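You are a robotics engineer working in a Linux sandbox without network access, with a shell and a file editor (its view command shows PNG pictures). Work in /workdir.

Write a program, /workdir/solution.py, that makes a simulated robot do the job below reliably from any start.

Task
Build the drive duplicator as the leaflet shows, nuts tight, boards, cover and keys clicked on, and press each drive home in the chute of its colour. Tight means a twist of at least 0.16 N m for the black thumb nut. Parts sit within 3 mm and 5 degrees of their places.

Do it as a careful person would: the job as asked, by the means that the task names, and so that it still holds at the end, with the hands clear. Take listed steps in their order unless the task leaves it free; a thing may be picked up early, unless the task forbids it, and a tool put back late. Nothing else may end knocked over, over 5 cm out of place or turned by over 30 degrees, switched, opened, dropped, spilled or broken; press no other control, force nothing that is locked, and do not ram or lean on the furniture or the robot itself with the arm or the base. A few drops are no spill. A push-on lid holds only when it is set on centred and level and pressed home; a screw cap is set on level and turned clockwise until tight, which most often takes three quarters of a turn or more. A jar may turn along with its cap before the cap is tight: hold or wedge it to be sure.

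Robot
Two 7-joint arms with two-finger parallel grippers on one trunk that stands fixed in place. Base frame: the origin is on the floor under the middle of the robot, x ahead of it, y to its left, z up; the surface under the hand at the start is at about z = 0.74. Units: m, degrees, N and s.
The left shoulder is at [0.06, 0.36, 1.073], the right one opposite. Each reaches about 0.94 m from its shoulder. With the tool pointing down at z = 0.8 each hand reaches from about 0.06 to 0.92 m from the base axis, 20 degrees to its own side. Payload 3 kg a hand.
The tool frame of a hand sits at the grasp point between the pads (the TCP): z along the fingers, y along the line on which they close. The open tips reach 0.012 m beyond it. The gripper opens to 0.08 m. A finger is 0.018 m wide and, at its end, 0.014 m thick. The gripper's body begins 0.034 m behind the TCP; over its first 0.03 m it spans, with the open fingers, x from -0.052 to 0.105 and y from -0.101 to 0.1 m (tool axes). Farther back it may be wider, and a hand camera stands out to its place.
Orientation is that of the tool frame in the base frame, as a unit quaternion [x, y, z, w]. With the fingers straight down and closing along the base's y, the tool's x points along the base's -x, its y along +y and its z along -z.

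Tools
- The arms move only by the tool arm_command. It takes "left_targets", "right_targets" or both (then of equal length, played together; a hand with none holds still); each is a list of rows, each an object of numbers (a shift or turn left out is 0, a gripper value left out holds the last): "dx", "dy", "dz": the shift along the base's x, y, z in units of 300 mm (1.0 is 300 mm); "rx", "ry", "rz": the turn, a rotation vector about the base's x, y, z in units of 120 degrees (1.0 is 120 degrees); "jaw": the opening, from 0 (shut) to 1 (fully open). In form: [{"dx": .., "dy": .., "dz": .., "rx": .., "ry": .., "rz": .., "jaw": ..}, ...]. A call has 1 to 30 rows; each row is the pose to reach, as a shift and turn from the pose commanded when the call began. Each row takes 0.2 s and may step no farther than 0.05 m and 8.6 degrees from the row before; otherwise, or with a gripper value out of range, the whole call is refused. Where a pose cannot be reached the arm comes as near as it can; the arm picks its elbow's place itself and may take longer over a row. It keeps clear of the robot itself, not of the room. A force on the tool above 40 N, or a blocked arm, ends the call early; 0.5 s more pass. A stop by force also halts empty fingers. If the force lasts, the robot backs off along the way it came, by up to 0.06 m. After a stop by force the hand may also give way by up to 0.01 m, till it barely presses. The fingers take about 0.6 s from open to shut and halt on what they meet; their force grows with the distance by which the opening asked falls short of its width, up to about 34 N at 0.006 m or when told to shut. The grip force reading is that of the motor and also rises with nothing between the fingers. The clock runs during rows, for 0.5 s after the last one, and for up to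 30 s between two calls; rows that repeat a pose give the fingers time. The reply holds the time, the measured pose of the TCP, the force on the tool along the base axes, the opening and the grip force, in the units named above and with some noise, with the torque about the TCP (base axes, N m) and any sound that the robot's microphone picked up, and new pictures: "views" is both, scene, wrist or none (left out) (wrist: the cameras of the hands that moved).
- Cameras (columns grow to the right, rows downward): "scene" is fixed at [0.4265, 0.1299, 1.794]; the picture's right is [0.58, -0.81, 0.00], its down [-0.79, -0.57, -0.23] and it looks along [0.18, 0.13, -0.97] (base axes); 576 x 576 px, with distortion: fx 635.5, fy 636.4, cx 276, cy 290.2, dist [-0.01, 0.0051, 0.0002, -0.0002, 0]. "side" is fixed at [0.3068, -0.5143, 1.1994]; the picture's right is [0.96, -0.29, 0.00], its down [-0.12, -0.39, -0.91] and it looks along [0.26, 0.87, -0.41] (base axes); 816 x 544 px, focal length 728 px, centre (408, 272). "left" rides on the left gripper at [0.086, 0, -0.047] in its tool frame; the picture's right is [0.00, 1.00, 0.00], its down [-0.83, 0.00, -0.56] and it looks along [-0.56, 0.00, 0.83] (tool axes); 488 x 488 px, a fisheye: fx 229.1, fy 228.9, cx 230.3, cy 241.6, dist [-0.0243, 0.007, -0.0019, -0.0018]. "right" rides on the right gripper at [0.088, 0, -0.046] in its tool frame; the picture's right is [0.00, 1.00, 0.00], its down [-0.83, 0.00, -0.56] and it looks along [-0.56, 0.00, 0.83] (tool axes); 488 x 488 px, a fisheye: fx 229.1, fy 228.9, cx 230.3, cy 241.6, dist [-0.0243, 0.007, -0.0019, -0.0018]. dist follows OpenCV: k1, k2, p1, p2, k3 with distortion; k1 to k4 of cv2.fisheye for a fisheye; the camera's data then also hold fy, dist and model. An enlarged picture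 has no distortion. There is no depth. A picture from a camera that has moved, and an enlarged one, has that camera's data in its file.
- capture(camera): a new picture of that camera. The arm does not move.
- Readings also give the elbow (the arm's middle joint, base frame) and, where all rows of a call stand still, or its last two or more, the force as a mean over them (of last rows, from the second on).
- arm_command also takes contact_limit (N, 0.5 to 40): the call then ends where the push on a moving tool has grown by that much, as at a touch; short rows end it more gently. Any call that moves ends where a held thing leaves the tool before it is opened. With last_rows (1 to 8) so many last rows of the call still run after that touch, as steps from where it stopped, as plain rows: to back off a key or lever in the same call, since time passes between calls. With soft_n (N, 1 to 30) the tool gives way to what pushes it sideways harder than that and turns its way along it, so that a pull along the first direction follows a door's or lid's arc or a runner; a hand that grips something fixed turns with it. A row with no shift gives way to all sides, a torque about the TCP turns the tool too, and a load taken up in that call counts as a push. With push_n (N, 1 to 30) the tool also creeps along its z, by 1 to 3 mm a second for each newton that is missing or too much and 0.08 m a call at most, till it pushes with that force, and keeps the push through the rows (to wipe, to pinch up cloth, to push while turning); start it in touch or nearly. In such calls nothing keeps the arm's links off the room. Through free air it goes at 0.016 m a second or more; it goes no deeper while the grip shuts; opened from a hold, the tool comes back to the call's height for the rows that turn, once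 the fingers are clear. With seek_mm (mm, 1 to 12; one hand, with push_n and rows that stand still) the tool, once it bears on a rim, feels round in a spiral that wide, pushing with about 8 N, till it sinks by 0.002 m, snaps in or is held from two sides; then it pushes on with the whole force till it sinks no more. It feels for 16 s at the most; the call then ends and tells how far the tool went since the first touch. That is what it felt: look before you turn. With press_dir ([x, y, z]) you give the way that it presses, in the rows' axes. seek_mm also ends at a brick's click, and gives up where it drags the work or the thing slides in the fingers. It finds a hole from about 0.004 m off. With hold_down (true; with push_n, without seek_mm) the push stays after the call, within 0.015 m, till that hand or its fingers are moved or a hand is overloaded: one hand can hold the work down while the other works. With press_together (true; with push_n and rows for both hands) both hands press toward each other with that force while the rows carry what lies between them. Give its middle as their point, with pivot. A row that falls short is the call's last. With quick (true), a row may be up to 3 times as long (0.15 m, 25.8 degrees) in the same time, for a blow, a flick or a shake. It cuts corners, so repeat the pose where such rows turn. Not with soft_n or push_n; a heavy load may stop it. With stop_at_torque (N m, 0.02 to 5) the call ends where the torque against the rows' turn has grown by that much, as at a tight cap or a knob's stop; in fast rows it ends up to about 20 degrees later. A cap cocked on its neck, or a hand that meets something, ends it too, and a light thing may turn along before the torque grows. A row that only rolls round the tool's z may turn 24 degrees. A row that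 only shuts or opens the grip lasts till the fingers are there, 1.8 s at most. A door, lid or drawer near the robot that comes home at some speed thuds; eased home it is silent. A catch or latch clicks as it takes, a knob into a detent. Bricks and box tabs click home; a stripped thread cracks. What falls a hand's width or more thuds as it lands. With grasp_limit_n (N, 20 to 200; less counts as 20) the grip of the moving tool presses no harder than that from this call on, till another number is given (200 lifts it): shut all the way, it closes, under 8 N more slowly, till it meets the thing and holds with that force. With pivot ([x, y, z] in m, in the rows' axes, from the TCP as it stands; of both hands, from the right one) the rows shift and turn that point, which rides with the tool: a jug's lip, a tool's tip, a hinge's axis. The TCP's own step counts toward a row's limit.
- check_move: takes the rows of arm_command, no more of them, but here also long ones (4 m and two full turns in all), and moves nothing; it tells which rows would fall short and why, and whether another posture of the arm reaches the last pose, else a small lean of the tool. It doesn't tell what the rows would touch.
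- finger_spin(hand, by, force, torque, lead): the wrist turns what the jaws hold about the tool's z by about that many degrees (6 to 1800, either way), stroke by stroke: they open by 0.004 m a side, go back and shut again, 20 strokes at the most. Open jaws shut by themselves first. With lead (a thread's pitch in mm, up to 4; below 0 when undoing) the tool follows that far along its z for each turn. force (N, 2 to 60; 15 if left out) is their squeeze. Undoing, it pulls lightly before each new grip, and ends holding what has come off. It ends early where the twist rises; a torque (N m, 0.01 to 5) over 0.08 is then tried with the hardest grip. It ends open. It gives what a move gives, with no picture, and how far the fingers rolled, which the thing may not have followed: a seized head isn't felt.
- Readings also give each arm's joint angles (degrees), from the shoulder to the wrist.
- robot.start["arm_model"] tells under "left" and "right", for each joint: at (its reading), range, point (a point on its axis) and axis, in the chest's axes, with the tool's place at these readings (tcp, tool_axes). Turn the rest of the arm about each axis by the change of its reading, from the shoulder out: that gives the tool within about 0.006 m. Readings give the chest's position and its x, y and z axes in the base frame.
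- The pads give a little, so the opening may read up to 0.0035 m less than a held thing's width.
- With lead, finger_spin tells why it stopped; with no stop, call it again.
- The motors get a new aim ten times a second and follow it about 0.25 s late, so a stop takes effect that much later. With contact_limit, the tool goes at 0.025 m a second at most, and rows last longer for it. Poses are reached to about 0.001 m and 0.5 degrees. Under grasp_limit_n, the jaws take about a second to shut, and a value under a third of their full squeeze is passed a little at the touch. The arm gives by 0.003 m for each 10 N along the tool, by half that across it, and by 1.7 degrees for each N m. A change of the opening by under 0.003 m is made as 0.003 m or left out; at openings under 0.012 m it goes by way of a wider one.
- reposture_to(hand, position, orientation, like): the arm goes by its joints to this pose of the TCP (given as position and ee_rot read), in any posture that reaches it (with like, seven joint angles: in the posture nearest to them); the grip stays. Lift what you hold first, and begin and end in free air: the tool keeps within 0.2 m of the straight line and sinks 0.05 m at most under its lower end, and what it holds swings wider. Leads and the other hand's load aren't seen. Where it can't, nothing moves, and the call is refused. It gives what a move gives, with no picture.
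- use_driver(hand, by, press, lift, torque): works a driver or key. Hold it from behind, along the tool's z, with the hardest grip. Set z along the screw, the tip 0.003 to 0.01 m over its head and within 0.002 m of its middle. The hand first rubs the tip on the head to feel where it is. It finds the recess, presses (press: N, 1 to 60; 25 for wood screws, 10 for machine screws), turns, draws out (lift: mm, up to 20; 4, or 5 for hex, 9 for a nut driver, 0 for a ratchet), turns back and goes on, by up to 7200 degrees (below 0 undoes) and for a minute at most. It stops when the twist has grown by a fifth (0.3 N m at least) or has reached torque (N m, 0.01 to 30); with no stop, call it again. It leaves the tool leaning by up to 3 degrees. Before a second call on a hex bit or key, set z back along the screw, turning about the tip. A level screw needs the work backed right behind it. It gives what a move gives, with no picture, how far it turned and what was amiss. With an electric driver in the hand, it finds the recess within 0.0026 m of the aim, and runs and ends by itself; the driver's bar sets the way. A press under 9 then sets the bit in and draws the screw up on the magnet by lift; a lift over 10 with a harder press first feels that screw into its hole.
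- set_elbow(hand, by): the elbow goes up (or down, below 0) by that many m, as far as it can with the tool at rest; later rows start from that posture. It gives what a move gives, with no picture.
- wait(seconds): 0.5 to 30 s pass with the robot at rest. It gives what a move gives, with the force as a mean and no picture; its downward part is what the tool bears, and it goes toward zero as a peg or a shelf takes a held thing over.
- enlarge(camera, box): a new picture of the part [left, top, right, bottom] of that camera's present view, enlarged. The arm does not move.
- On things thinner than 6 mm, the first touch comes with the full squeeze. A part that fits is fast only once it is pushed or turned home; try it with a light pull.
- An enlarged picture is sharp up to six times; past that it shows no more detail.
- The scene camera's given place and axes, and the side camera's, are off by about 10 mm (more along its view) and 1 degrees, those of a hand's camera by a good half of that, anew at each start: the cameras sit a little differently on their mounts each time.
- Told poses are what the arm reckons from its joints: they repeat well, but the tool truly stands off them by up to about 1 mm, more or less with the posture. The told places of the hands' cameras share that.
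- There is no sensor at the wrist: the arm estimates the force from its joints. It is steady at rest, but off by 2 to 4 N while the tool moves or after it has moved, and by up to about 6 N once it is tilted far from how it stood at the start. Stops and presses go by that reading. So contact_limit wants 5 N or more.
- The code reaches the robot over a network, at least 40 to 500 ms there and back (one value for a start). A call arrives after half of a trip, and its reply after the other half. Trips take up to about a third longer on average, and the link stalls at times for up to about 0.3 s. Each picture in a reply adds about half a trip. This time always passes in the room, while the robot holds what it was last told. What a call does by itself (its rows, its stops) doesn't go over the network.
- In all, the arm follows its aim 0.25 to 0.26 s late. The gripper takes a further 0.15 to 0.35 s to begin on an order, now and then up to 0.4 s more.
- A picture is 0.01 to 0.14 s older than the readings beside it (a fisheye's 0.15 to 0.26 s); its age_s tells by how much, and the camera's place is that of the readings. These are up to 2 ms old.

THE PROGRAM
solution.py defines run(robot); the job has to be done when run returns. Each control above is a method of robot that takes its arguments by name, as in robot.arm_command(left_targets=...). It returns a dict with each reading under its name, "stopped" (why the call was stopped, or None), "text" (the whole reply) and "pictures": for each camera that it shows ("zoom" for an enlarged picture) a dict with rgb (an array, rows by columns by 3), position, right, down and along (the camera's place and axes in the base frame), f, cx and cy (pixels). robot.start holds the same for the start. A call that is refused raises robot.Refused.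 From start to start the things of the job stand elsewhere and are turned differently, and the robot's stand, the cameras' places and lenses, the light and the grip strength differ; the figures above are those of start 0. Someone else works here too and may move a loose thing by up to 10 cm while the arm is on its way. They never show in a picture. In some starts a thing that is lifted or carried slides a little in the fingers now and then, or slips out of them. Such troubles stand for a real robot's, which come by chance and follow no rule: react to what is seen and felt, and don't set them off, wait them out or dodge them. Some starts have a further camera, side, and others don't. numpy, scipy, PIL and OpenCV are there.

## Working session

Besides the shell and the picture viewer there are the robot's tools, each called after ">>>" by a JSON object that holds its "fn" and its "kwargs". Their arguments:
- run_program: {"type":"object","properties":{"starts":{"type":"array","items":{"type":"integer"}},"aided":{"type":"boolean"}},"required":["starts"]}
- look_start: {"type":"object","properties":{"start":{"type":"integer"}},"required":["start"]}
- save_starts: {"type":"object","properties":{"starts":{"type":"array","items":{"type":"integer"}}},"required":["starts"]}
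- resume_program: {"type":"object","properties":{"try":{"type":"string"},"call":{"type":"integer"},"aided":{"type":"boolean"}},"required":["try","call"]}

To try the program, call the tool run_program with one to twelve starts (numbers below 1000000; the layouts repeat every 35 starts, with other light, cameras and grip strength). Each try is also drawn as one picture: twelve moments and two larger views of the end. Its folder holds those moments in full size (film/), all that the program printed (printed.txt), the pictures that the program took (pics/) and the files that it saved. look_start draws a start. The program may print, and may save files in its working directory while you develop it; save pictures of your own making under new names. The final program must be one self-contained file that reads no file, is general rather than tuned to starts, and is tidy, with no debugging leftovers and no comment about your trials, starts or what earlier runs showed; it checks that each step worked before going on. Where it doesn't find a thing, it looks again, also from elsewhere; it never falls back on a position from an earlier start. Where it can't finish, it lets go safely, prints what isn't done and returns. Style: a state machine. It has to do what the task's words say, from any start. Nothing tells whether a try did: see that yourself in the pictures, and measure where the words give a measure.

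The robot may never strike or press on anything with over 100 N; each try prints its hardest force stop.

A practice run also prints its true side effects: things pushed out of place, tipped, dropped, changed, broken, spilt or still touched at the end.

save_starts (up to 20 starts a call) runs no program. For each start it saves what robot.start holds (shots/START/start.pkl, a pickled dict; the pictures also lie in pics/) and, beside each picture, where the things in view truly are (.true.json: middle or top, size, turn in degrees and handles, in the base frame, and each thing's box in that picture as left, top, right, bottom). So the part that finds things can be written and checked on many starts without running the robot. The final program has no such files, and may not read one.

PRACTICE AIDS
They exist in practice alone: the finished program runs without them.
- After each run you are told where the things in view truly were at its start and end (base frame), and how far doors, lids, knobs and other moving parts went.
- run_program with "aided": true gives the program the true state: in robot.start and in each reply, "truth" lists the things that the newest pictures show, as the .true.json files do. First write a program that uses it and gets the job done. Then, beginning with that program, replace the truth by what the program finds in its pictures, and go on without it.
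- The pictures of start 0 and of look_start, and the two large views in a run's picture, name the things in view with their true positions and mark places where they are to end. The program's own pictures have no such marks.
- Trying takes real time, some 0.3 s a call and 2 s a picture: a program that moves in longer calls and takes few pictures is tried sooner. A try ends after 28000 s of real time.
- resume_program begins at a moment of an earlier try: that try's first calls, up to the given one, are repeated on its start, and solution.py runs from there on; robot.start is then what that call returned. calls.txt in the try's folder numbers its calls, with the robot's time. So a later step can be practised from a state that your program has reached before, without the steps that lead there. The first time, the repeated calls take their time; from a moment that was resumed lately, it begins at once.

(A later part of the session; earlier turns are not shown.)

```bash
cd /workdir; for s in 70 75 93 65 69 87 97; do echo "--- $s"; grep -E '^!!' runs/039_start$s/log.txt | grep -v "face\|wall" | cut -c1-200; cat runs/039_start$s/printed.txt; done
```

```text
--- 70
!! TROUBLE in survey : the right camera did not make out the base
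!! after recover: [] missing ['connector board', 'connector board', 'teal chute', 'orange chute', 'clamp bar', 'clamp bar', 'thumb nut', 'thumb nut', 'switch board', 'display', 'cover', 'white key', '
!! TROUBLE in survey : the right camera did not make out the base
!! after recover: [] missing ['connector board', 'connector board', 'teal chute', 'orange chute', 'clamp bar', 'clamp bar', 'thumb nut', 'thumb nut', 'switch board', 'display', 'cover', 'white key', '
!! TROUBLE in survey : the right camera did not make out the base
!! after recover: [] missing ['connector board', 'connector board', 'teal chute', 'orange chute', 'clamp bar', 'clamp bar', 'thumb nut', 'thumb nut', 'switch board', 'display', 'cover', 'white key', '
--- 75
!! TROUBLE in sight : the teal drive is not where it was
!! leads [[743.0, -125.0], [720.0, -3.0], [781.0, -49.0]] for ['teal drive']
!! after recover: [('source drive', [749, -57, 817], -84.0, 0)] missing []
!! TROUBLE in sight : the teal drive is not where it was
!! leads [[743.0, -124.0], [744.0, -15.0], [645.0, 284.0]] for ['teal drive']
!! after recover: [('source drive', [749, -57, 817], -84.0, 0)] missing []
!! TROUBLE in sight : the teal drive is not where it was
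!! leads [[742.0, -98.0], [721.0, -4.0]] for ['teal drive']
!! after recover: [('source drive', [749, -57, 817], -84.0, 0)] missing []
--- 93
!! TROUBLE in sight : the white key is not where it was
!! leads [] for ['white key']
!! examine white key [494. 300.] 280 -> True white key z0.1 t0 y-1  true [(0, 133.0, 6)] 20s
!! after recover: [('white key cap', [493, 300, 746], 133.0, 0)] missing []
!! TROUBLE in sight : the white key is not where it was
!! leads [] for ['white key']
!! examine white key [493. 301.] 304 -> True white key z0.2 t0 y5  true [(0, 133.0, 6)] 22s
!! after recover: [('white key cap', [493, 300, 746], 133.0, 0)] missing []
!! TROUBLE in sight : the white key is not where it was
!! leads [] for ['white key']
!! examine white key [493. 300.] 388 -> True white key z0.4 t0 y1  true [(0, 133.0, 6)] 30s
!! after recover: [('white key cap', [493, 300, 746], 133.0, 0)] missing []
!! TROUBLE in insert : the white key did not go into its place
!! after recover: [('white key cap', [619, 125, 841], -167.0, 1), ('white key cap', [642, 101, 1056], -92.0, 16), ('white key cap', [540, 21, 1056], -112.0, 16)] missing []
--- 65
--- 69
--- 87
!! TROUBLE in carry : the left arm stopped on its way: stopped (left hand): the held thing left the tool; the commanded pose is now the measured one
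!! leads [[504.0, 6.0], [557.0, -36.0]] for ['connector board']
!! examine connector board [504.   6.] 145 -> True connector board z0.6 t0 y-115  true [(0, -114.0, 7)] 17s
!! after recover: [('connector board', [653, 172, 757], -90.0, 0), ('connector board', [503, 5, 747], -114.0, 0)] missing []
!! TROUBLE in pick : the fingers met something on their way down to the thumb nut
!! leads [[450.0, -87.0], [858.0, -36.0], [859.0, -108.0], [753.0, 202.0], [557.0, -36.0], [911.0, -83.0]] for ['thumb nut']
!! examine thumb nut [ 859. -108.] 246 -> False thumb nut/L0 z0.0 t0 y135  true [] 12s
!! examine thumb nut/L0 [ 400. -140.] 249 -> True thumb nut/L0 z18.3 t0 y-14 P true [] 11s
!! after recover: [('black thumb nut', [675, 261, 772], 136.0, 0), ('black thumb nut', [917, -149, 746], -128.0, 0)] missing []
!! TROUBLE in sight : the thumb nut is not where it was
!! examine thumb nut/L0 [ 424. -143.] 256 -> False thumb nut z18.3 t0 y-14 P true [] 9s
!! leads [[432.0, 70.0], [848.0, -33.0], [860.0, -107.0], [486.0, 33.0], [753.0, 201.0], [557.0, -36.0], [910.0, -83.0]] for ['thumb nut']
!! examine thumb nut [432.  70.] 279 -> False thumb nut/L0 z0.0 t0 y167  true [] 15s
!! examine thumb nut [848. -33.] 282 -> True thumb nut/L0 z8.0 t0 y-65 P true [] 16s
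!! after recover: [('black thumb nut', [675, 261, 772], 136.0, 0), ('black thumb nut', [917, -149, 746], -128.0, 0)] missing []
!! TROUBLE in choose : no way was found to fit the right thumb nut
!! leads [[433.0, 71.0], [849.0, -33.0], [860.0, -108.0], [488.0, 33.0], [753.0, 201.0], [557.0, -36.0], [910.0, -84.0]] for ['thumb nut']
!! examine thumb nut [849. -33.] 365 -> False thumb nut/L0 z0.0 t0 y146  true [] 22s
!! examine thumb nut [488.  33.] 368 -> True thumb nut/L0 z7.7 t0 y-112 P true [] 14s
!! after recover: [] missing []
!! TROUBLE in sight : the thumb nut is not where it was
!! examine thumb nut/L0 [468.  51.] 375 -> False thumb nut z7.7 t0 y-112 P true [] 14s
!! leads [[448.0, -81.0], [848.0, -33.0], [859.0, -107.0], [753.0, 201.0], [473.0, -144.0], [557.0, -36.0], [911.0, -84.0]] for ['thumb nut']
!! examine thumb nut [448. -81.] 398 -> True thumb nut/L0 z12.9 t0 y-104 P true [] 13s
!! after recover: [('black thumb nut', [675, 261, 772], 136.0, 0), ('black thumb nut', [917, -149, 746], -128.0, 0)] missing []
!! TROUBLE in sight : the thumb nut is not where it was
!! examine thumb nut/L0 [425. -67.] 402 -> False thumb nut z12.9 t0 y-104 P true [] 11s
!! leads [[448.0, -82.0], [849.0, -33.0], [859.0, -107.0], [753.0, 202.0], [473.0, -144.0], [557.0, -36.0], [910.0, -83.0]] for ['thumb nut']
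!! examine thumb nut [448. -82.] 425 -> True thumb nut/L0 z12.9 t0 y-109 P true [] 16s
!! after recover: [('black thumb nut', [675, 261, 772], 136.0, 0), ('black thumb nut', [917, -149, 746], -128.0, 0)] missing []
!! TROUBLE in pick : the fingers did not get hold of the thumb nut
!! examine thumb nut/L0 [435. -69.] 429 -> True thumb nut/L0 z15.6 t0 y176 P true [] 12s
!! after recover: [('black thumb nut', [675, 261, 772], 136.0, 0), ('black thumb nut', [917, -149, 746], -128.0, 0)] missing []
!! TROUBLE in choose : no way was found to fit the right thumb nut
!! leads [[449.0, -81.0], [859.0, -36.0], [859.0, -107.0], [753.0, 201.0], [473.0, -144.0], [557.0, -34.0], [911.0, -85.0]] for ['thumb nut']
!! examine thumb nut [449. -81.] 472 -> True thumb nut/L0 z18.9 t0 y-105 P true [] 17s
!! after recover: [] missing []
!! TROUBLE in sight : the right arm stopped on its way: stopped (right hand): the force on the tool passed its limit at 112 N (the readings are from after the stop); the commanded pose is now the meas
!! examine thumb nut/L0 [429. -68.] 475 -> False thumb nut/L0 z18.9 t0 y-105 P true [] 18s
!! leads [[450.0, -80.0], [848.0, -33.0], [859.0, -106.0], [753.0, 202.0], [475.0, -144.0], [910.0, -82.0], [558.0, -36.0]] for ['thumb nut']
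!! examine thumb nut [753. 202.] 498 -> False thumb nut z0.0 t0 y90  true [] 21s
!! examine thumb nut [848. -33.] 501 -> False thumb nut/L0 z0.0 t0 y147  true [] 18s
!! examine thumb nut/L0 [231. -45.] 504 -> False thumb nut/L0 z0.0 t0 y-151  true [] 23s
!! examine thumb nut/L0 [363. -72.] 507 -> False thumb nut/L0 z0.1 t0 y128  true [] 19s
!! examine thumb nut/L0 [398. -39.] 510 -> False thumb nut/L0 z-0.0 t0 y130  true [] 15s
!! examine thumb nut/L0 [ 255. -147.] 513 -> False thumb nut z0.0 t0 y129  true [] 16s
!! examine thumb nut [ 920. -151.] 576 -> True thumb nut z0.8 t0 y-3  true [(0, -128.0, 6)] 29s
!! after recover: [('black thumb nut', [675, 261, 772], 136.0, 0), ('black thumb nut', [917, -149, 746], -128.0, 0)] missing []
--- 97
```

```bash
cd /workdir; for s in 87 97; do echo "--- $s"; grep -n "STOP" runs/039_start$s/log.txt | grep -v "changed by as much\|seek_mm" | cut -c1-260; done
```

```text
--- 87
97:   #247 287.8 l repo  [527.8  26.7 830. ] F [ 0.4  1.3 -0.4] w0.0 g30 stopped (left hand): the held thing left the tool; the commanded pose is now the measured one STOP: stopped (left hand): the held thing left the tool; the commanded pose is now the measur
573:   #1214 1726.9 r repo  [431.5 -62.7 887.4] F [2.1 1.4 2.1] w79.7 g0 stopped (right hand): the force on the tool passed its limit at 112 N (the readings are from after the stop); the commanded pose is now the measured one STOP: stopped (right hand): the fo
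--- 97
69:   #201 203.3 r arm_  [633.4 165.4 764.4] F [0.2 0.5 2.4] w30.2 g0  STOP: stopped in row 2 (right hand): the force on the tool passed its limit at 40 N (the reading
```

```bash
cd /workdir; wc -l src/*.py; ls runs | tail -12; ps aux | grep python | head
```

```text
   169 src/a_core.py
   161 src/b_shape.py
   347 src/c_parts.py
   178 src/d_fit.py
    78 src/e_arm.py
   208 src/f_plan.py
   175 src/g_hand.py
   333 src/h_find.py
   434 src/i_cell.py
   395 src/j_job.py
  2478 total
037_start6
038_start13
038_start22
038_start23
038_start6
039_start65
039_start69
039_start70
039_start75
039_start87
039_start93
039_start97
agent    26687  0.0  0.0   4320  2692 ?        S    03:45   0:00 grep python
```

```bash
cd /workdir; cat src/i_cell.py
```

```text
# ---------------------------------------------------------------- the table, and the hands' ways over it

TALLEST = 0.16
PARKS = {"left": (0.25, 0.38, 1.22), "right": (0.25, -0.48, 1.18)}
STATIONS = {"left": ((0.45, 0.36), (0.62, 0.2), (0.78, 0.38)), "right": ((0.45, -0.05), (0.76, 0.1), (0.74, -0.16))}
SEATS = [seat for step in LEAFLET for seat in step]
HOVER = 55 * MM
NEAR_EDGE, REACH = 0.335, 0.925
RELAY_COST, ASIDE_COST, MOST_RELAYS = 7, 25, 3
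RACK = Solid(rectangle(-63, 63, -26, 26), -4, 27)


class Station:
    """Pictures taken from one place above the table: enlarged ones, and whole ones from a little way apart."""

    def __init__(self, hand, steps):
        hand.settle()
        self.hand, self.wholes = hand, [hand.capture()]
        below = self.wholes[0].project(self.wholes[0].T[:3, 3] - UP)
        self.zooms = [hand.enlarge(below + (x, y), 57) for x in (-100, 0, 100) for y in (-100, 0, 100)]
        start = hand.aim
        for step in steps:
            hand.move(shifted(start, step))
            hand.settle()
            self.wholes.append(hand.capture())


class Cell:
    """What is known of the table. Until it has been surveyed, the hands stay high and away from the wall."""

    def __init__(self, robot):
        readings = dict(robot.start)
        self.hands = [Hand(robot, name, readings) for name in HANDS]
        self.base, self.things, self.blanks, self.mishaps, self.refreshes = None, [], [], [], 0
        self.clutter, self.wall, self.slack, self.surveyed = NO_POINTS, 0.545, 0.0, False
        self.scene, self.untouched, self.leads, self.lost = None, [], [], None

    def seated(self):
        return [thing for thing in self.things if thing.seat]

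    def loose(self):
        held = [hand.thing for hand in self.hands]
        return [thing for thing in self.things if not thing.seat and thing not in held]

    def wanted(self, seats):
        return [thing for thing in self.loose() if any(thing.kind.part is seat.kind for seat in seats)]

    def assembly(self):
        """The base with all that is seated on it, as one shape. Edges that are faint or can shift don't count."""
        shape, faint = Shape(), [CLAMP, NUT] + [CONNECTOR] * any(thing.kind.shape is CHUTE for thing in self.seated())
        shape.add(BASE.shape, np.eye(4))
        for thing in self.seated():
            shape.add(thing.kind.shape, inv(self.base.T) @ thing.T, 0.4 * (thing.kind not in faint))
        return shape.done()

    def move_base(self, T):
        for thing in self.seated():
            thing.T = T @ inv(self.base.T) @ thing.T
        self.base.T = T

    def obstacles(self, without=None):
        if not self.surveyed:
            return Obstacles(NO_POINTS, TABLE + TALLEST, self.wall)
        skins = [apply(thing.T, thing.kind.shape.skin) for thing in self.things + [self.base] if thing is not without]
        return Obstacles(np.vstack(skins + [self.clutter]), TABLE, self.wall, self.slack)

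    def screens(self, thing):
        """The things near this one, which may hide some of it."""
        return [(other.kind.shape, other.T, 0.5 * MM) for other in self.things
                if other is not thing and np.linalg.norm(other.T[:3, 3] - thing.T[:3, 3]) < 0.2]

    def drives(self, more=()):
        """The standing drives as screens."""
        return [(DRIVE, thing.T, 0) for thing in self.loose() + self.seated() + list(more) if thing.kind.shape is DRIVE]

    # ---- ways

    def travel(self, hand, q):
        """Takes a hand to the posture q, with the other one out of its way."""
        for other in self.hands:
            if other is not hand:
                self.park(other)
        self.follow(hand, q)

    def go_over(self, hand, T, q):
        """Takes a hand to the pose T, in a posture like q, or to as far above it as there is ample room."""
        poses = [shifted(T, rise * MM * UP) for rise in range(0, 70, 10)]
        postures, ends = hand.arm.solve(poses, q)
        obstacles = self.obstacles(hand.thing)
        rooms = [min(AMPLE_ROOM, obstacles.hand(above, hand.width, hand.load)) for above in poses]
        self.travel(hand, postures[np.argmax(np.where(ends > 2, rooms, -1))])

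    def park(self, hand):
        spot = pose(PARKS[hand.name], DOWN)
        if np.linalg.norm(hand.pose[:3, 3] - spot[:3, 3]) > 0.03:
            self.follow(hand, hand.arm.solve(spot)[0][0])

    def follow(self, hand, q):
        postures = route(hand.arm, hand.posture, q, self.obstacles(hand.thing), hand.width, hand.load)
        if not postures:
            raise Trouble(f"no clear way was found for the {hand.name} arm")
        for posture in postures:
            stopped = hand.swing(posture)
            if stopped:
                raise Trouble(f"the {hand.name} arm stopped on its way: {stopped}")

    def viewpoints(self, hand, target, distance, pitch, tilt):
        """Postures, the easiest first, in which the camera is that far from target and tilt degrees off its upright."""
        yaws = np.arange(-180, 180, 20)
        poses = [pose(target + distance * rot_z(yaw) @ rot_y(-tilt) @ UP - R @ hand.mount[:3, 3], R)
                 for yaw, R in ((yaw, tool_down(yaw, pitch)) for yaw in yaws)]
        postures, ends = hand.arm.solve(poses)
        obstacles = self.obstacles(hand.thing)
        parked = [PARKS[name] + 0.07 * UP for name in HANDS if name != hand.name]
        apart = np.linalg.norm(hand.arm.spheres(postures)[0] - parked, axis=2).min(1) > 0.24
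        cost = np.abs(postures[:, 4]) - np.minimum(ends, 40)
        return [postures[i] for i in np.argsort(cost) if ends[i] > 12 and abs(postures[i, 4]) < 70 and apart[i]
                and way_room(hand.arm, [postures[i]] * 2, obstacles, OPEN, None) > 15 * MM]

    # ---- looking over the table

    def overview(self, spots, steps=()):
        """Stations above these spots (hand, place), as far as they can be reached."""
        stations = []
        for hand, spot in spots:
            postures = self.viewpoints(hand, np.r_[spot, TABLE], 0.4, -20, 0)
            if postures:
                self.travel(hand, postures[0])
                if hand.width < 0.9 * OPEN and not hand.thing:
                    hand.move(OPEN)
                stations.append(Station(hand, [np.multiply(step, (1, hand.arm.side, 1)) for step in steps]))
        return stations

    def overhead(self):
        """A picture of the whole table from the fixed camera, with both hands parked."""
        for hand in self.hands:
            self.park(hand)
        self.hands[0].settle()
        return View(self.hands[0].call("capture", camera="scene")["pictures"]["scene"])

    def note_scene(self):
        """Keeps a picture of the table as it stands, with the fixed camera's place corrected by the base."""
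        self.scene, self.untouched, spot = self.overhead(), list(self.things), self.base.T[:2, 3]
        for T in candidates([self.scene], BASE, TABLE, spot - 0.05, spot + 0.05, 1):
            self.scene.T = shifted(self.scene.T, (self.base.T - T)[:3, 3])

    def find_leads(self):
        """The places where the fixed camera sees something new that no known thing explains."""
        now = self.overhead()
        now.T = self.scene.T
        moved = [thing for thing in self.things if thing.seat or thing.relays or thing not in self.untouched]
        return [T for T in fresh_patches(self.scene, now, moved + [self.base]) if self.reaches(T)]

    def reaches(self, T):
        return min(np.linalg.norm((hand.arm.shoulder - T[:3, 3])[:2]) for hand in self.hands) < REACH

    def all_spots(self):
        return [(hand, spot) for hand in self.hands for spot in STATIONS[hand.name]]

    def orbit(self, hand):
        """Sets of pictures of the base from all round it."""
        sets, target = [], apply(self.base.T, BASE.shape.middle)
        rounds = [sorted(self.viewpoints(hand, target, 0.31, pitch, tilt), key=lambda q: q[6])
                  for pitch, tilt in ((-20, 0), (5, 25))]
        postures = [found[i] for found in rounds if found for i in {0, len(found) // 2, len(found) - 1}]
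        for q in sorted(postures, key=lambda q: q[6]):
            self.travel(hand, q)
            hand.settle()
            sets.append(hand.look(apply(self.base.T, BASE.shape.corners), 15 * MM, 150))
        return sets

    def tune(self, hand, stations):
        """Learns the mount and the colours of a hand's camera from the base, and corrects its pictures."""
        sets, own = self.orbit(hand), [station for station in stations if station.hand is hand]
        fix, T, support = calibrate(sets, [station.wholes[0] for station in own], self.base.T)
        if support < 0.5:
            raise Trouble(f"the {hand.name} camera did not make out the base")
        hand.fix, self.base.T = fix, T
        views = sum((station.wholes + station.zooms for station in own), [])
        for view in sum(sets, views):
            view.T = view.told @ fix
        plate = [colours(view, BASE, paint, T) for view in sum(sets, []) for paint in BASE.paints]
        hand.grey = hand.grey + np.median(np.vstack([tones for tones in plate if tones is not None] or [[0, 0, 0]]), 0)
        for view in views:
            view.grey = hand.grey

    def missing(self):
        kinds = [seat.kind for seat in SEATS]
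        for thing in self.things:
            kinds.remove(thing.kind.part)
        return kinds

    def forget(self, thing):
        self.things.remove(thing)
        self.blanks.append(thing)
        self.lost = thing

    def doubt(self, kind, T, spot):
        """What a sighting loses for being far from where the part was lost, and for each time it led nowhere."""
        blanks = sum(np.linalg.norm((blank.T - T)[:2, 3]) < 25 * MM and blank.kind.part is kind.part
                     for blank in self.blanks)
        return 0 if spot is None else min(0.15, np.linalg.norm(T[:2, 3] - spot)) + 0.08 * blanks

    def gather(self, stations, spot=None):
        """Seeks the missing parts in these stations' pictures, first the drives, which may hide others.

        Parts that were lost near spot may have fallen over, or onto something else, and get a close look."""
        sets, wanted, sightings, known = [station.zooms for station in stations], self.missing(), [], len(self.things)
        kinds = list(dict.fromkeys(wanted)) + [lie for lie in LIES if lie.part in wanted and spot is not None]
        for shape in sorted(dict.fromkeys(kind.shape for kind in kinds), key=lambda shape: shape is not DRIVE):
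            same, screens = [kind for kind in kinds if kind.shape is shape], self.drives(choose(sightings, wanted))
            sightings += [(score - self.doubt(kind, T, spot), kind, T)
                          for score, kind, T in search(sets, same, *CORNERS, screens=screens) if self.reaches(T)]
        for part in [part for part in dict.fromkeys(wanted) if part.shape is not DRIVE]:
            leads = [(0.7 - self.doubt(part, T, spot), part, T) for T in self.leads[:4]]
            sightings += sorted(leads, key=lambda lead: -lead[0])[:2]
        for perched in (False,) if spot is None else (False, True) * 3:
            shapes = [part.shape for part in self.missing()]
            taken = [thing for thing in self.things + [self.base] if not perched or thing.kind.part.shape in shapes]
            for thing in choose(sightings, self.missing(), taken):
                sightings = [(score, kind, T) for score, kind, T in sightings
                             if kind.part is not thing.kind.part or np.linalg.norm((T - thing.T)[:2, 3]) > 0.01]
                there = spot is None or thing.kind.shape is DRIVE or self.examine(thing)
                (self.things if there else self.blanks).append(thing)
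        for drive in [thing for thing in self.things[known:] if thing.kind.shape is DRIVE]:
            self.face(drive, [station.wholes[0] for station in stations])

    def close_looks(self, thing):
        """Sets of pictures of a thing from close by and from several sides, if a free hand gets there."""
        corners, ways, sets = apply(thing.T, thing.kind.shape.corners), [], []
        middle, margin = corners.mean(0), np.ptp(corners, axis=0).max() / 3
        for distance, pitch, tilt in ((0.22, 0, 30), (0.28, 15, 40), (0.32, -20, 0)):
            ways += [(hand, self.viewpoints(hand, middle, distance + margin, pitch, tilt))
                     for hand in self.hands if not hand.thing]
            hand, postures = max(ways, key=lambda found: len(found[1]))
            if len(postures) > 2:
                break
        for q in sorted(postures, key=lambda q: q[6])[::max(1, (len(postures) - 1) // 2)][:3]:
            self.travel(hand, q)
            hand.move(OPEN)
            hand.settle()
            sets.append(hand.look(corners, 25 * MM))
        return sets

    def face(self, drive, views):
        """Turns a drive's pose round if its label is on the other side. In doubt, it takes more pictures."""
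        others = [thing for thing in self.things if thing is not drive]
        if abs(label_lead(views, drive, others)) < 0.25:
            views = sum(self.close_looks(drive), views)
        if label_lead(views, drive, others) < 0:
            drive.T = drive.T @ place(yaw=180)

    def examine(self, thing):
        """Looks at a part closely, to tell how it lies. Gives whether it is there.

        On the base and at a lead, where it is likely to be, less evidence will do."""
        part, sets = thing.kind.part, self.close_looks(thing)
        if len(sets) < 2:
            return not thing.kind.fallen and not any(thing.T is T for T in self.leads)
        likely = any(np.linalg.norm((T - thing.T)[:2, 3]) < reach
                     for T, reach in [(self.base.T, 0.12)] + [(T, 0.03) for T in self.leads])
        forms = [(*locate(sets, kind, thing.T[:2, 3]), kind) for kind in [part] + LIES if kind.part is part]
        score, T, thing.kind = max(forms, key=lambda found: found[0])
        twins = [other for other in self.things if other is not thing and other.kind.part.shape is part.shape]
        if score < (0.42 if likely else 0.56) or any(overlap(thing.kind, T, other.kind, other.T) for other in twins):
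            return False
        if thing.kind is NUT_ON_RIM and self.lost and abs(wrap(yaw_of(T) - yaw_of(self.lost.T))) > 90:
            T = T @ place(yaw=180)
        thing.T, thing.perched = T, not alike(BASE, T, grounded(part.shape, T), 2.5 * MM, 3)
        return True

    def survey(self):
        """Finds the base, the parts, the wall and whatever else stands on the table."""
        stations = self.overview(self.all_spots(), [(0, -0.045, 0), (-0.045, 0, 0)])
        bases = choose(search([station.zooms for station in stations], [BASE], *CORNERS, 1), [BASE])
        if not bases:
            raise Trouble("the base was not found")
        self.base, self.things = bases[0], []
        for hand in self.hands[::-1]:
            self.tune(hand, stations)
        self.gather(stations)
        clouds = [stereo(station.wholes, self.things + [self.base]) for station in stations]
        racks = [apply(thing.T, RACK.skin()) for thing in self.things if thing.kind.shape is DRIVE]
        self.clutter = np.vstack([columns(clouds, self.things + [self.base])] + racks)
        edge = left_edge([view for station in stations for view in station.wholes])
        self.wall = edge + 0.028 if edge else self.wall
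        self.note_scene()
        self.surveyed = True

    def confirm(self, stations):
        """Finds the base anew in these stations' pictures, and forgets the loose things that have left their places."""
        sets = [station.zooms for station in stations]

        def covered(thing):
            return any(np.linalg.norm((views[0].T - thing.T)[:2, 3]) < 0.22 for views in sets)

        if covered(self.base):
            whole = Kind(BASE.name, self.assembly(), 7, BASE.paints)
            low, high = self.base.T[:2, 3] - 0.13, self.base.T[:2, 3] + 0.13
            poses = [self.base.T] + [T @ place(yaw=half) for views in sets for half in HALF
                                     for T in candidates(views, BASE, TABLE, low, high, 1)]
            score, T = max((appraise(sets, whole, T) for T in poses if angle_between(T, self.base.T) < 100),
                           key=lambda found: found[0])
            if score > 0.3:
                self.move_base(T)
        for thing in [thing for thing in self.loose() if covered(thing) and not thing.perched]:
            score, thing.T = appraise(sets, thing.kind, thing.T, self.drives())
            if score < 0.35:
                self.things.remove(thing)

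    def refresh(self, spot, thorough):
        """Looks again round this spot, and over the whole table if something is missing; each time from new places."""
        self.refreshes += 1
        self.leads = self.find_leads() if self.missing() and not any(hand.thing for hand in self.hands) else []
        hand, stations = self.hands[0 if spot[1] > 0.1 else 1], []
        near, aside = np.clip(spot, (0.42, -0.2), (0.8, self.wall - 0.2)), rot_z(137 * self.refreshes)[:2, 0] * 0.04
        close = [(hand, near), (hand, near - (0.09, 0.06 * hand.arm.side))]
        for spots in [close + self.all_spots()] if thorough and self.missing() else [close, self.all_spots()]:
            stations += self.overview([(hand, aside + at) for hand, at in spots])
            self.confirm(stations)
            self.gather(stations, spot)
            if not self.missing():
                break

    # ---- choosing a grip

    def approaches(self, thing, T, rise, picking=False, grips=None, turns=None):
        """Each hand's ways to a thing, were it at the pose T."""
        obstacles = self.obstacles(thing)
        if picking:
            points = np.vstack([obstacles.points, apply(T, thing.kind.shape.skin)])
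            obstacles = Obstacles(points, TABLE, self.wall, self.slack)
        places = [T @ place(yaw=turn) for turn in turns or thing.kind.turns]
        return [Approach(hand, grips or thing.kind.grips, places, obstacles, rise, picking, self.mishaps)
                for hand in self.hands]

    def free_places(self, thing):
        """For each of a few spots with room for this thing and the fingers, the poses in which it could lie there.

        Low parts go where both hands reach. A drive goes near the robot, as far from all else as can be."""
        yaws = {1: range(0, 360, 45), 2: range(0, 180, 30)}.get(1 if thing.kind.fallen else len(thing.kind.turns), [0])
        spans = [np.linspace(-half, half, 2 + int(half / 0.01)) for half in np.abs(thing.kind.shape.corners).max(0)[:2]]
        foot, grid = (np.stack(np.meshgrid(*axes), -1).reshape(-1, 2) for axes in (
            spans, (np.arange(NEAR_EDGE, 0.78, 0.02), np.arange(-0.4, self.wall - 0.12, 0.02))))
        feet = grid[:, None, None] + np.array([foot @ rot_z(yaw)[:2, :2].T for yaw in yaws])
        near, enough = ((0.35, -0.1), 0.11) if thing.kind.shape is DRIVE else ((0.5, 0.12), 0.045)
        rooms = cKDTree(self.obstacles(thing).points[:, :2]).query(feet, distance_upper_bound=enough)[0]
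        rooms = np.where(feet[..., 0] > NEAR_EDGE, np.minimum(rooms, enough), 0).min(-1)
        spots = []
        for i in np.argsort(np.linalg.norm(grid - near, axis=1) - 8 * rooms.mean(1)):
            if len(spots) < 6 and rooms[i].max() > 12 * MM and all(np.hypot(*grid[i] - grid[j]) > 0.07 for j in spots):
                spots.append(i)
        return [[pose((*grid[i], TABLE), rot_z(yaw)) for yaw, room in zip(yaws, rooms[i]) if room > 12 * MM]
                for i in spots]

    def relay(self, thing, picks, puts, bar):
        """The first of two moves, together cheaper than bar, that take a thing to its seat by way of a free spot."""
        best = None
        if not cheapest(thing, picks, picks, bar) or not cheapest(thing, puts, puts, bar):
            return None
        for places in self.free_places(thing):
            for T in places:
                second = cheapest(thing, self.approaches(thing, T, HOVER, True), puts, bar - RELAY_COST)
                first = second and cheapest(thing, picks, self.approaches(thing, T, 20 * MM),
                                            bar - RELAY_COST - second.cost)
                if first:
                    best, bar = first, RELAY_COST + first.cost + second.cost
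            if best:
                best.cost = bar
                break
        return best

    def seatings(self, thing, seat):
        """Each hand's ways to set a thing into a seat. A nut is turned with the hand upright, from a fixed start."""
        puts = self.approaches(thing, shifted(self.base.T @ seat.T, seat.rest * UP), seat.entry - seat.rest + 10 * MM,
                               turns=HALF if seat.kind is NUT else None)
        for put in puts:
            put.costs[[grip.askew and seat.kind.shape is not DRIVE for grip in put.grips]] = np.inf
            put.costs[1:] += np.inf if seat.kind is NUT else 0
        return puts

    def fitting(self, seats):
        """The best next move toward filling one of these seats: its cost, its plan, and the seat if it ends there."""
        best, pairs = (np.inf, None, None), []
        for seat in seats:
            for thing in self.loose():
                if thing.kind is seat.kind:
                    pairs.append((thing, self.approaches(thing, thing.T, HOVER, True), self.seatings(thing, seat)))
                    plan = cheapest(*pairs[-1], best[0])
                    best = (plan.cost, plan, seat) if plan else best
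        for thing, picks, puts in pairs:
            plan = best[0] > RELAY_COST + 2 and thing.relays < MOST_RELAYS and self.relay(thing, picks, puts, best[0])
            best = (plan.cost, plan, None) if plan else best
        for thing in self.wanted(seats):
            plan = not best[1] and thing.kind.fallen and self.aside(thing)
            best = (plan.cost, plan, None) if plan else best
        return best

    def aside(self, thing):
        """The next move in taking a thing to a free spot, or None. One that has fallen over is tilted back there."""
        picks, tried = self.approaches(thing, thing.T, HOVER, True), []
        for places in self.free_places(thing):
            tilted = [T @ thing.kind.righted for T in places]
            tried.append([Approach(hand, thing.kind.grips, tilted, self.obstacles(thing), 20 * MM, False, [])
                          for hand in self.hands])
            plan = cheapest(thing, picks, tried[-1])
            if plan:
                return plan
        relays = (self.relay(thing, picks, puts, np.inf) for puts in tried[:3] if thing.kind.fallen)
        return next(filter(None, relays), None)

    def plan(self, seats):
        """The next move and the seat in which it ends, if any.

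        Things that block the way are set aside first. Where room is too short even so, the margins are cut."""
        cost, plan, seat = self.fitting(seats)
        wanted = self.wanted(seats)
        others = [thing for thing in self.loose() if thing not in wanted and thing.relays < MOST_RELAYS]
        drives = [thing for thing in others if thing.kind.shape is DRIVE]
        near = [thing for thing in others if not plan and thing not in drives
                and any(np.linalg.norm((thing.T - part.T)[:2, 3]) < 0.1 for part in wanted)]
        if wanted and cost > ASIDE_COST:
            for blockers in [[thing] for thing in drives] + [drives] * (len(drives) > 1) + [[thing] for thing in near]:
                trial = copy.copy(self)
                trial.things = [thing for thing in self.things if thing not in blockers]
                if trial.fitting(seats)[0] < cost - ASIDE_COST:
                    plans = [found for found in map(self.aside, blockers) if found]
                    if plans:
                        return min(plans, key=lambda found: found.cost), None
        if wanted and not plan and not self.slack:
            trial = copy.copy(self)
            trial.slack = SLACK
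            return trial.plan(seats)
        return plan, seat
```

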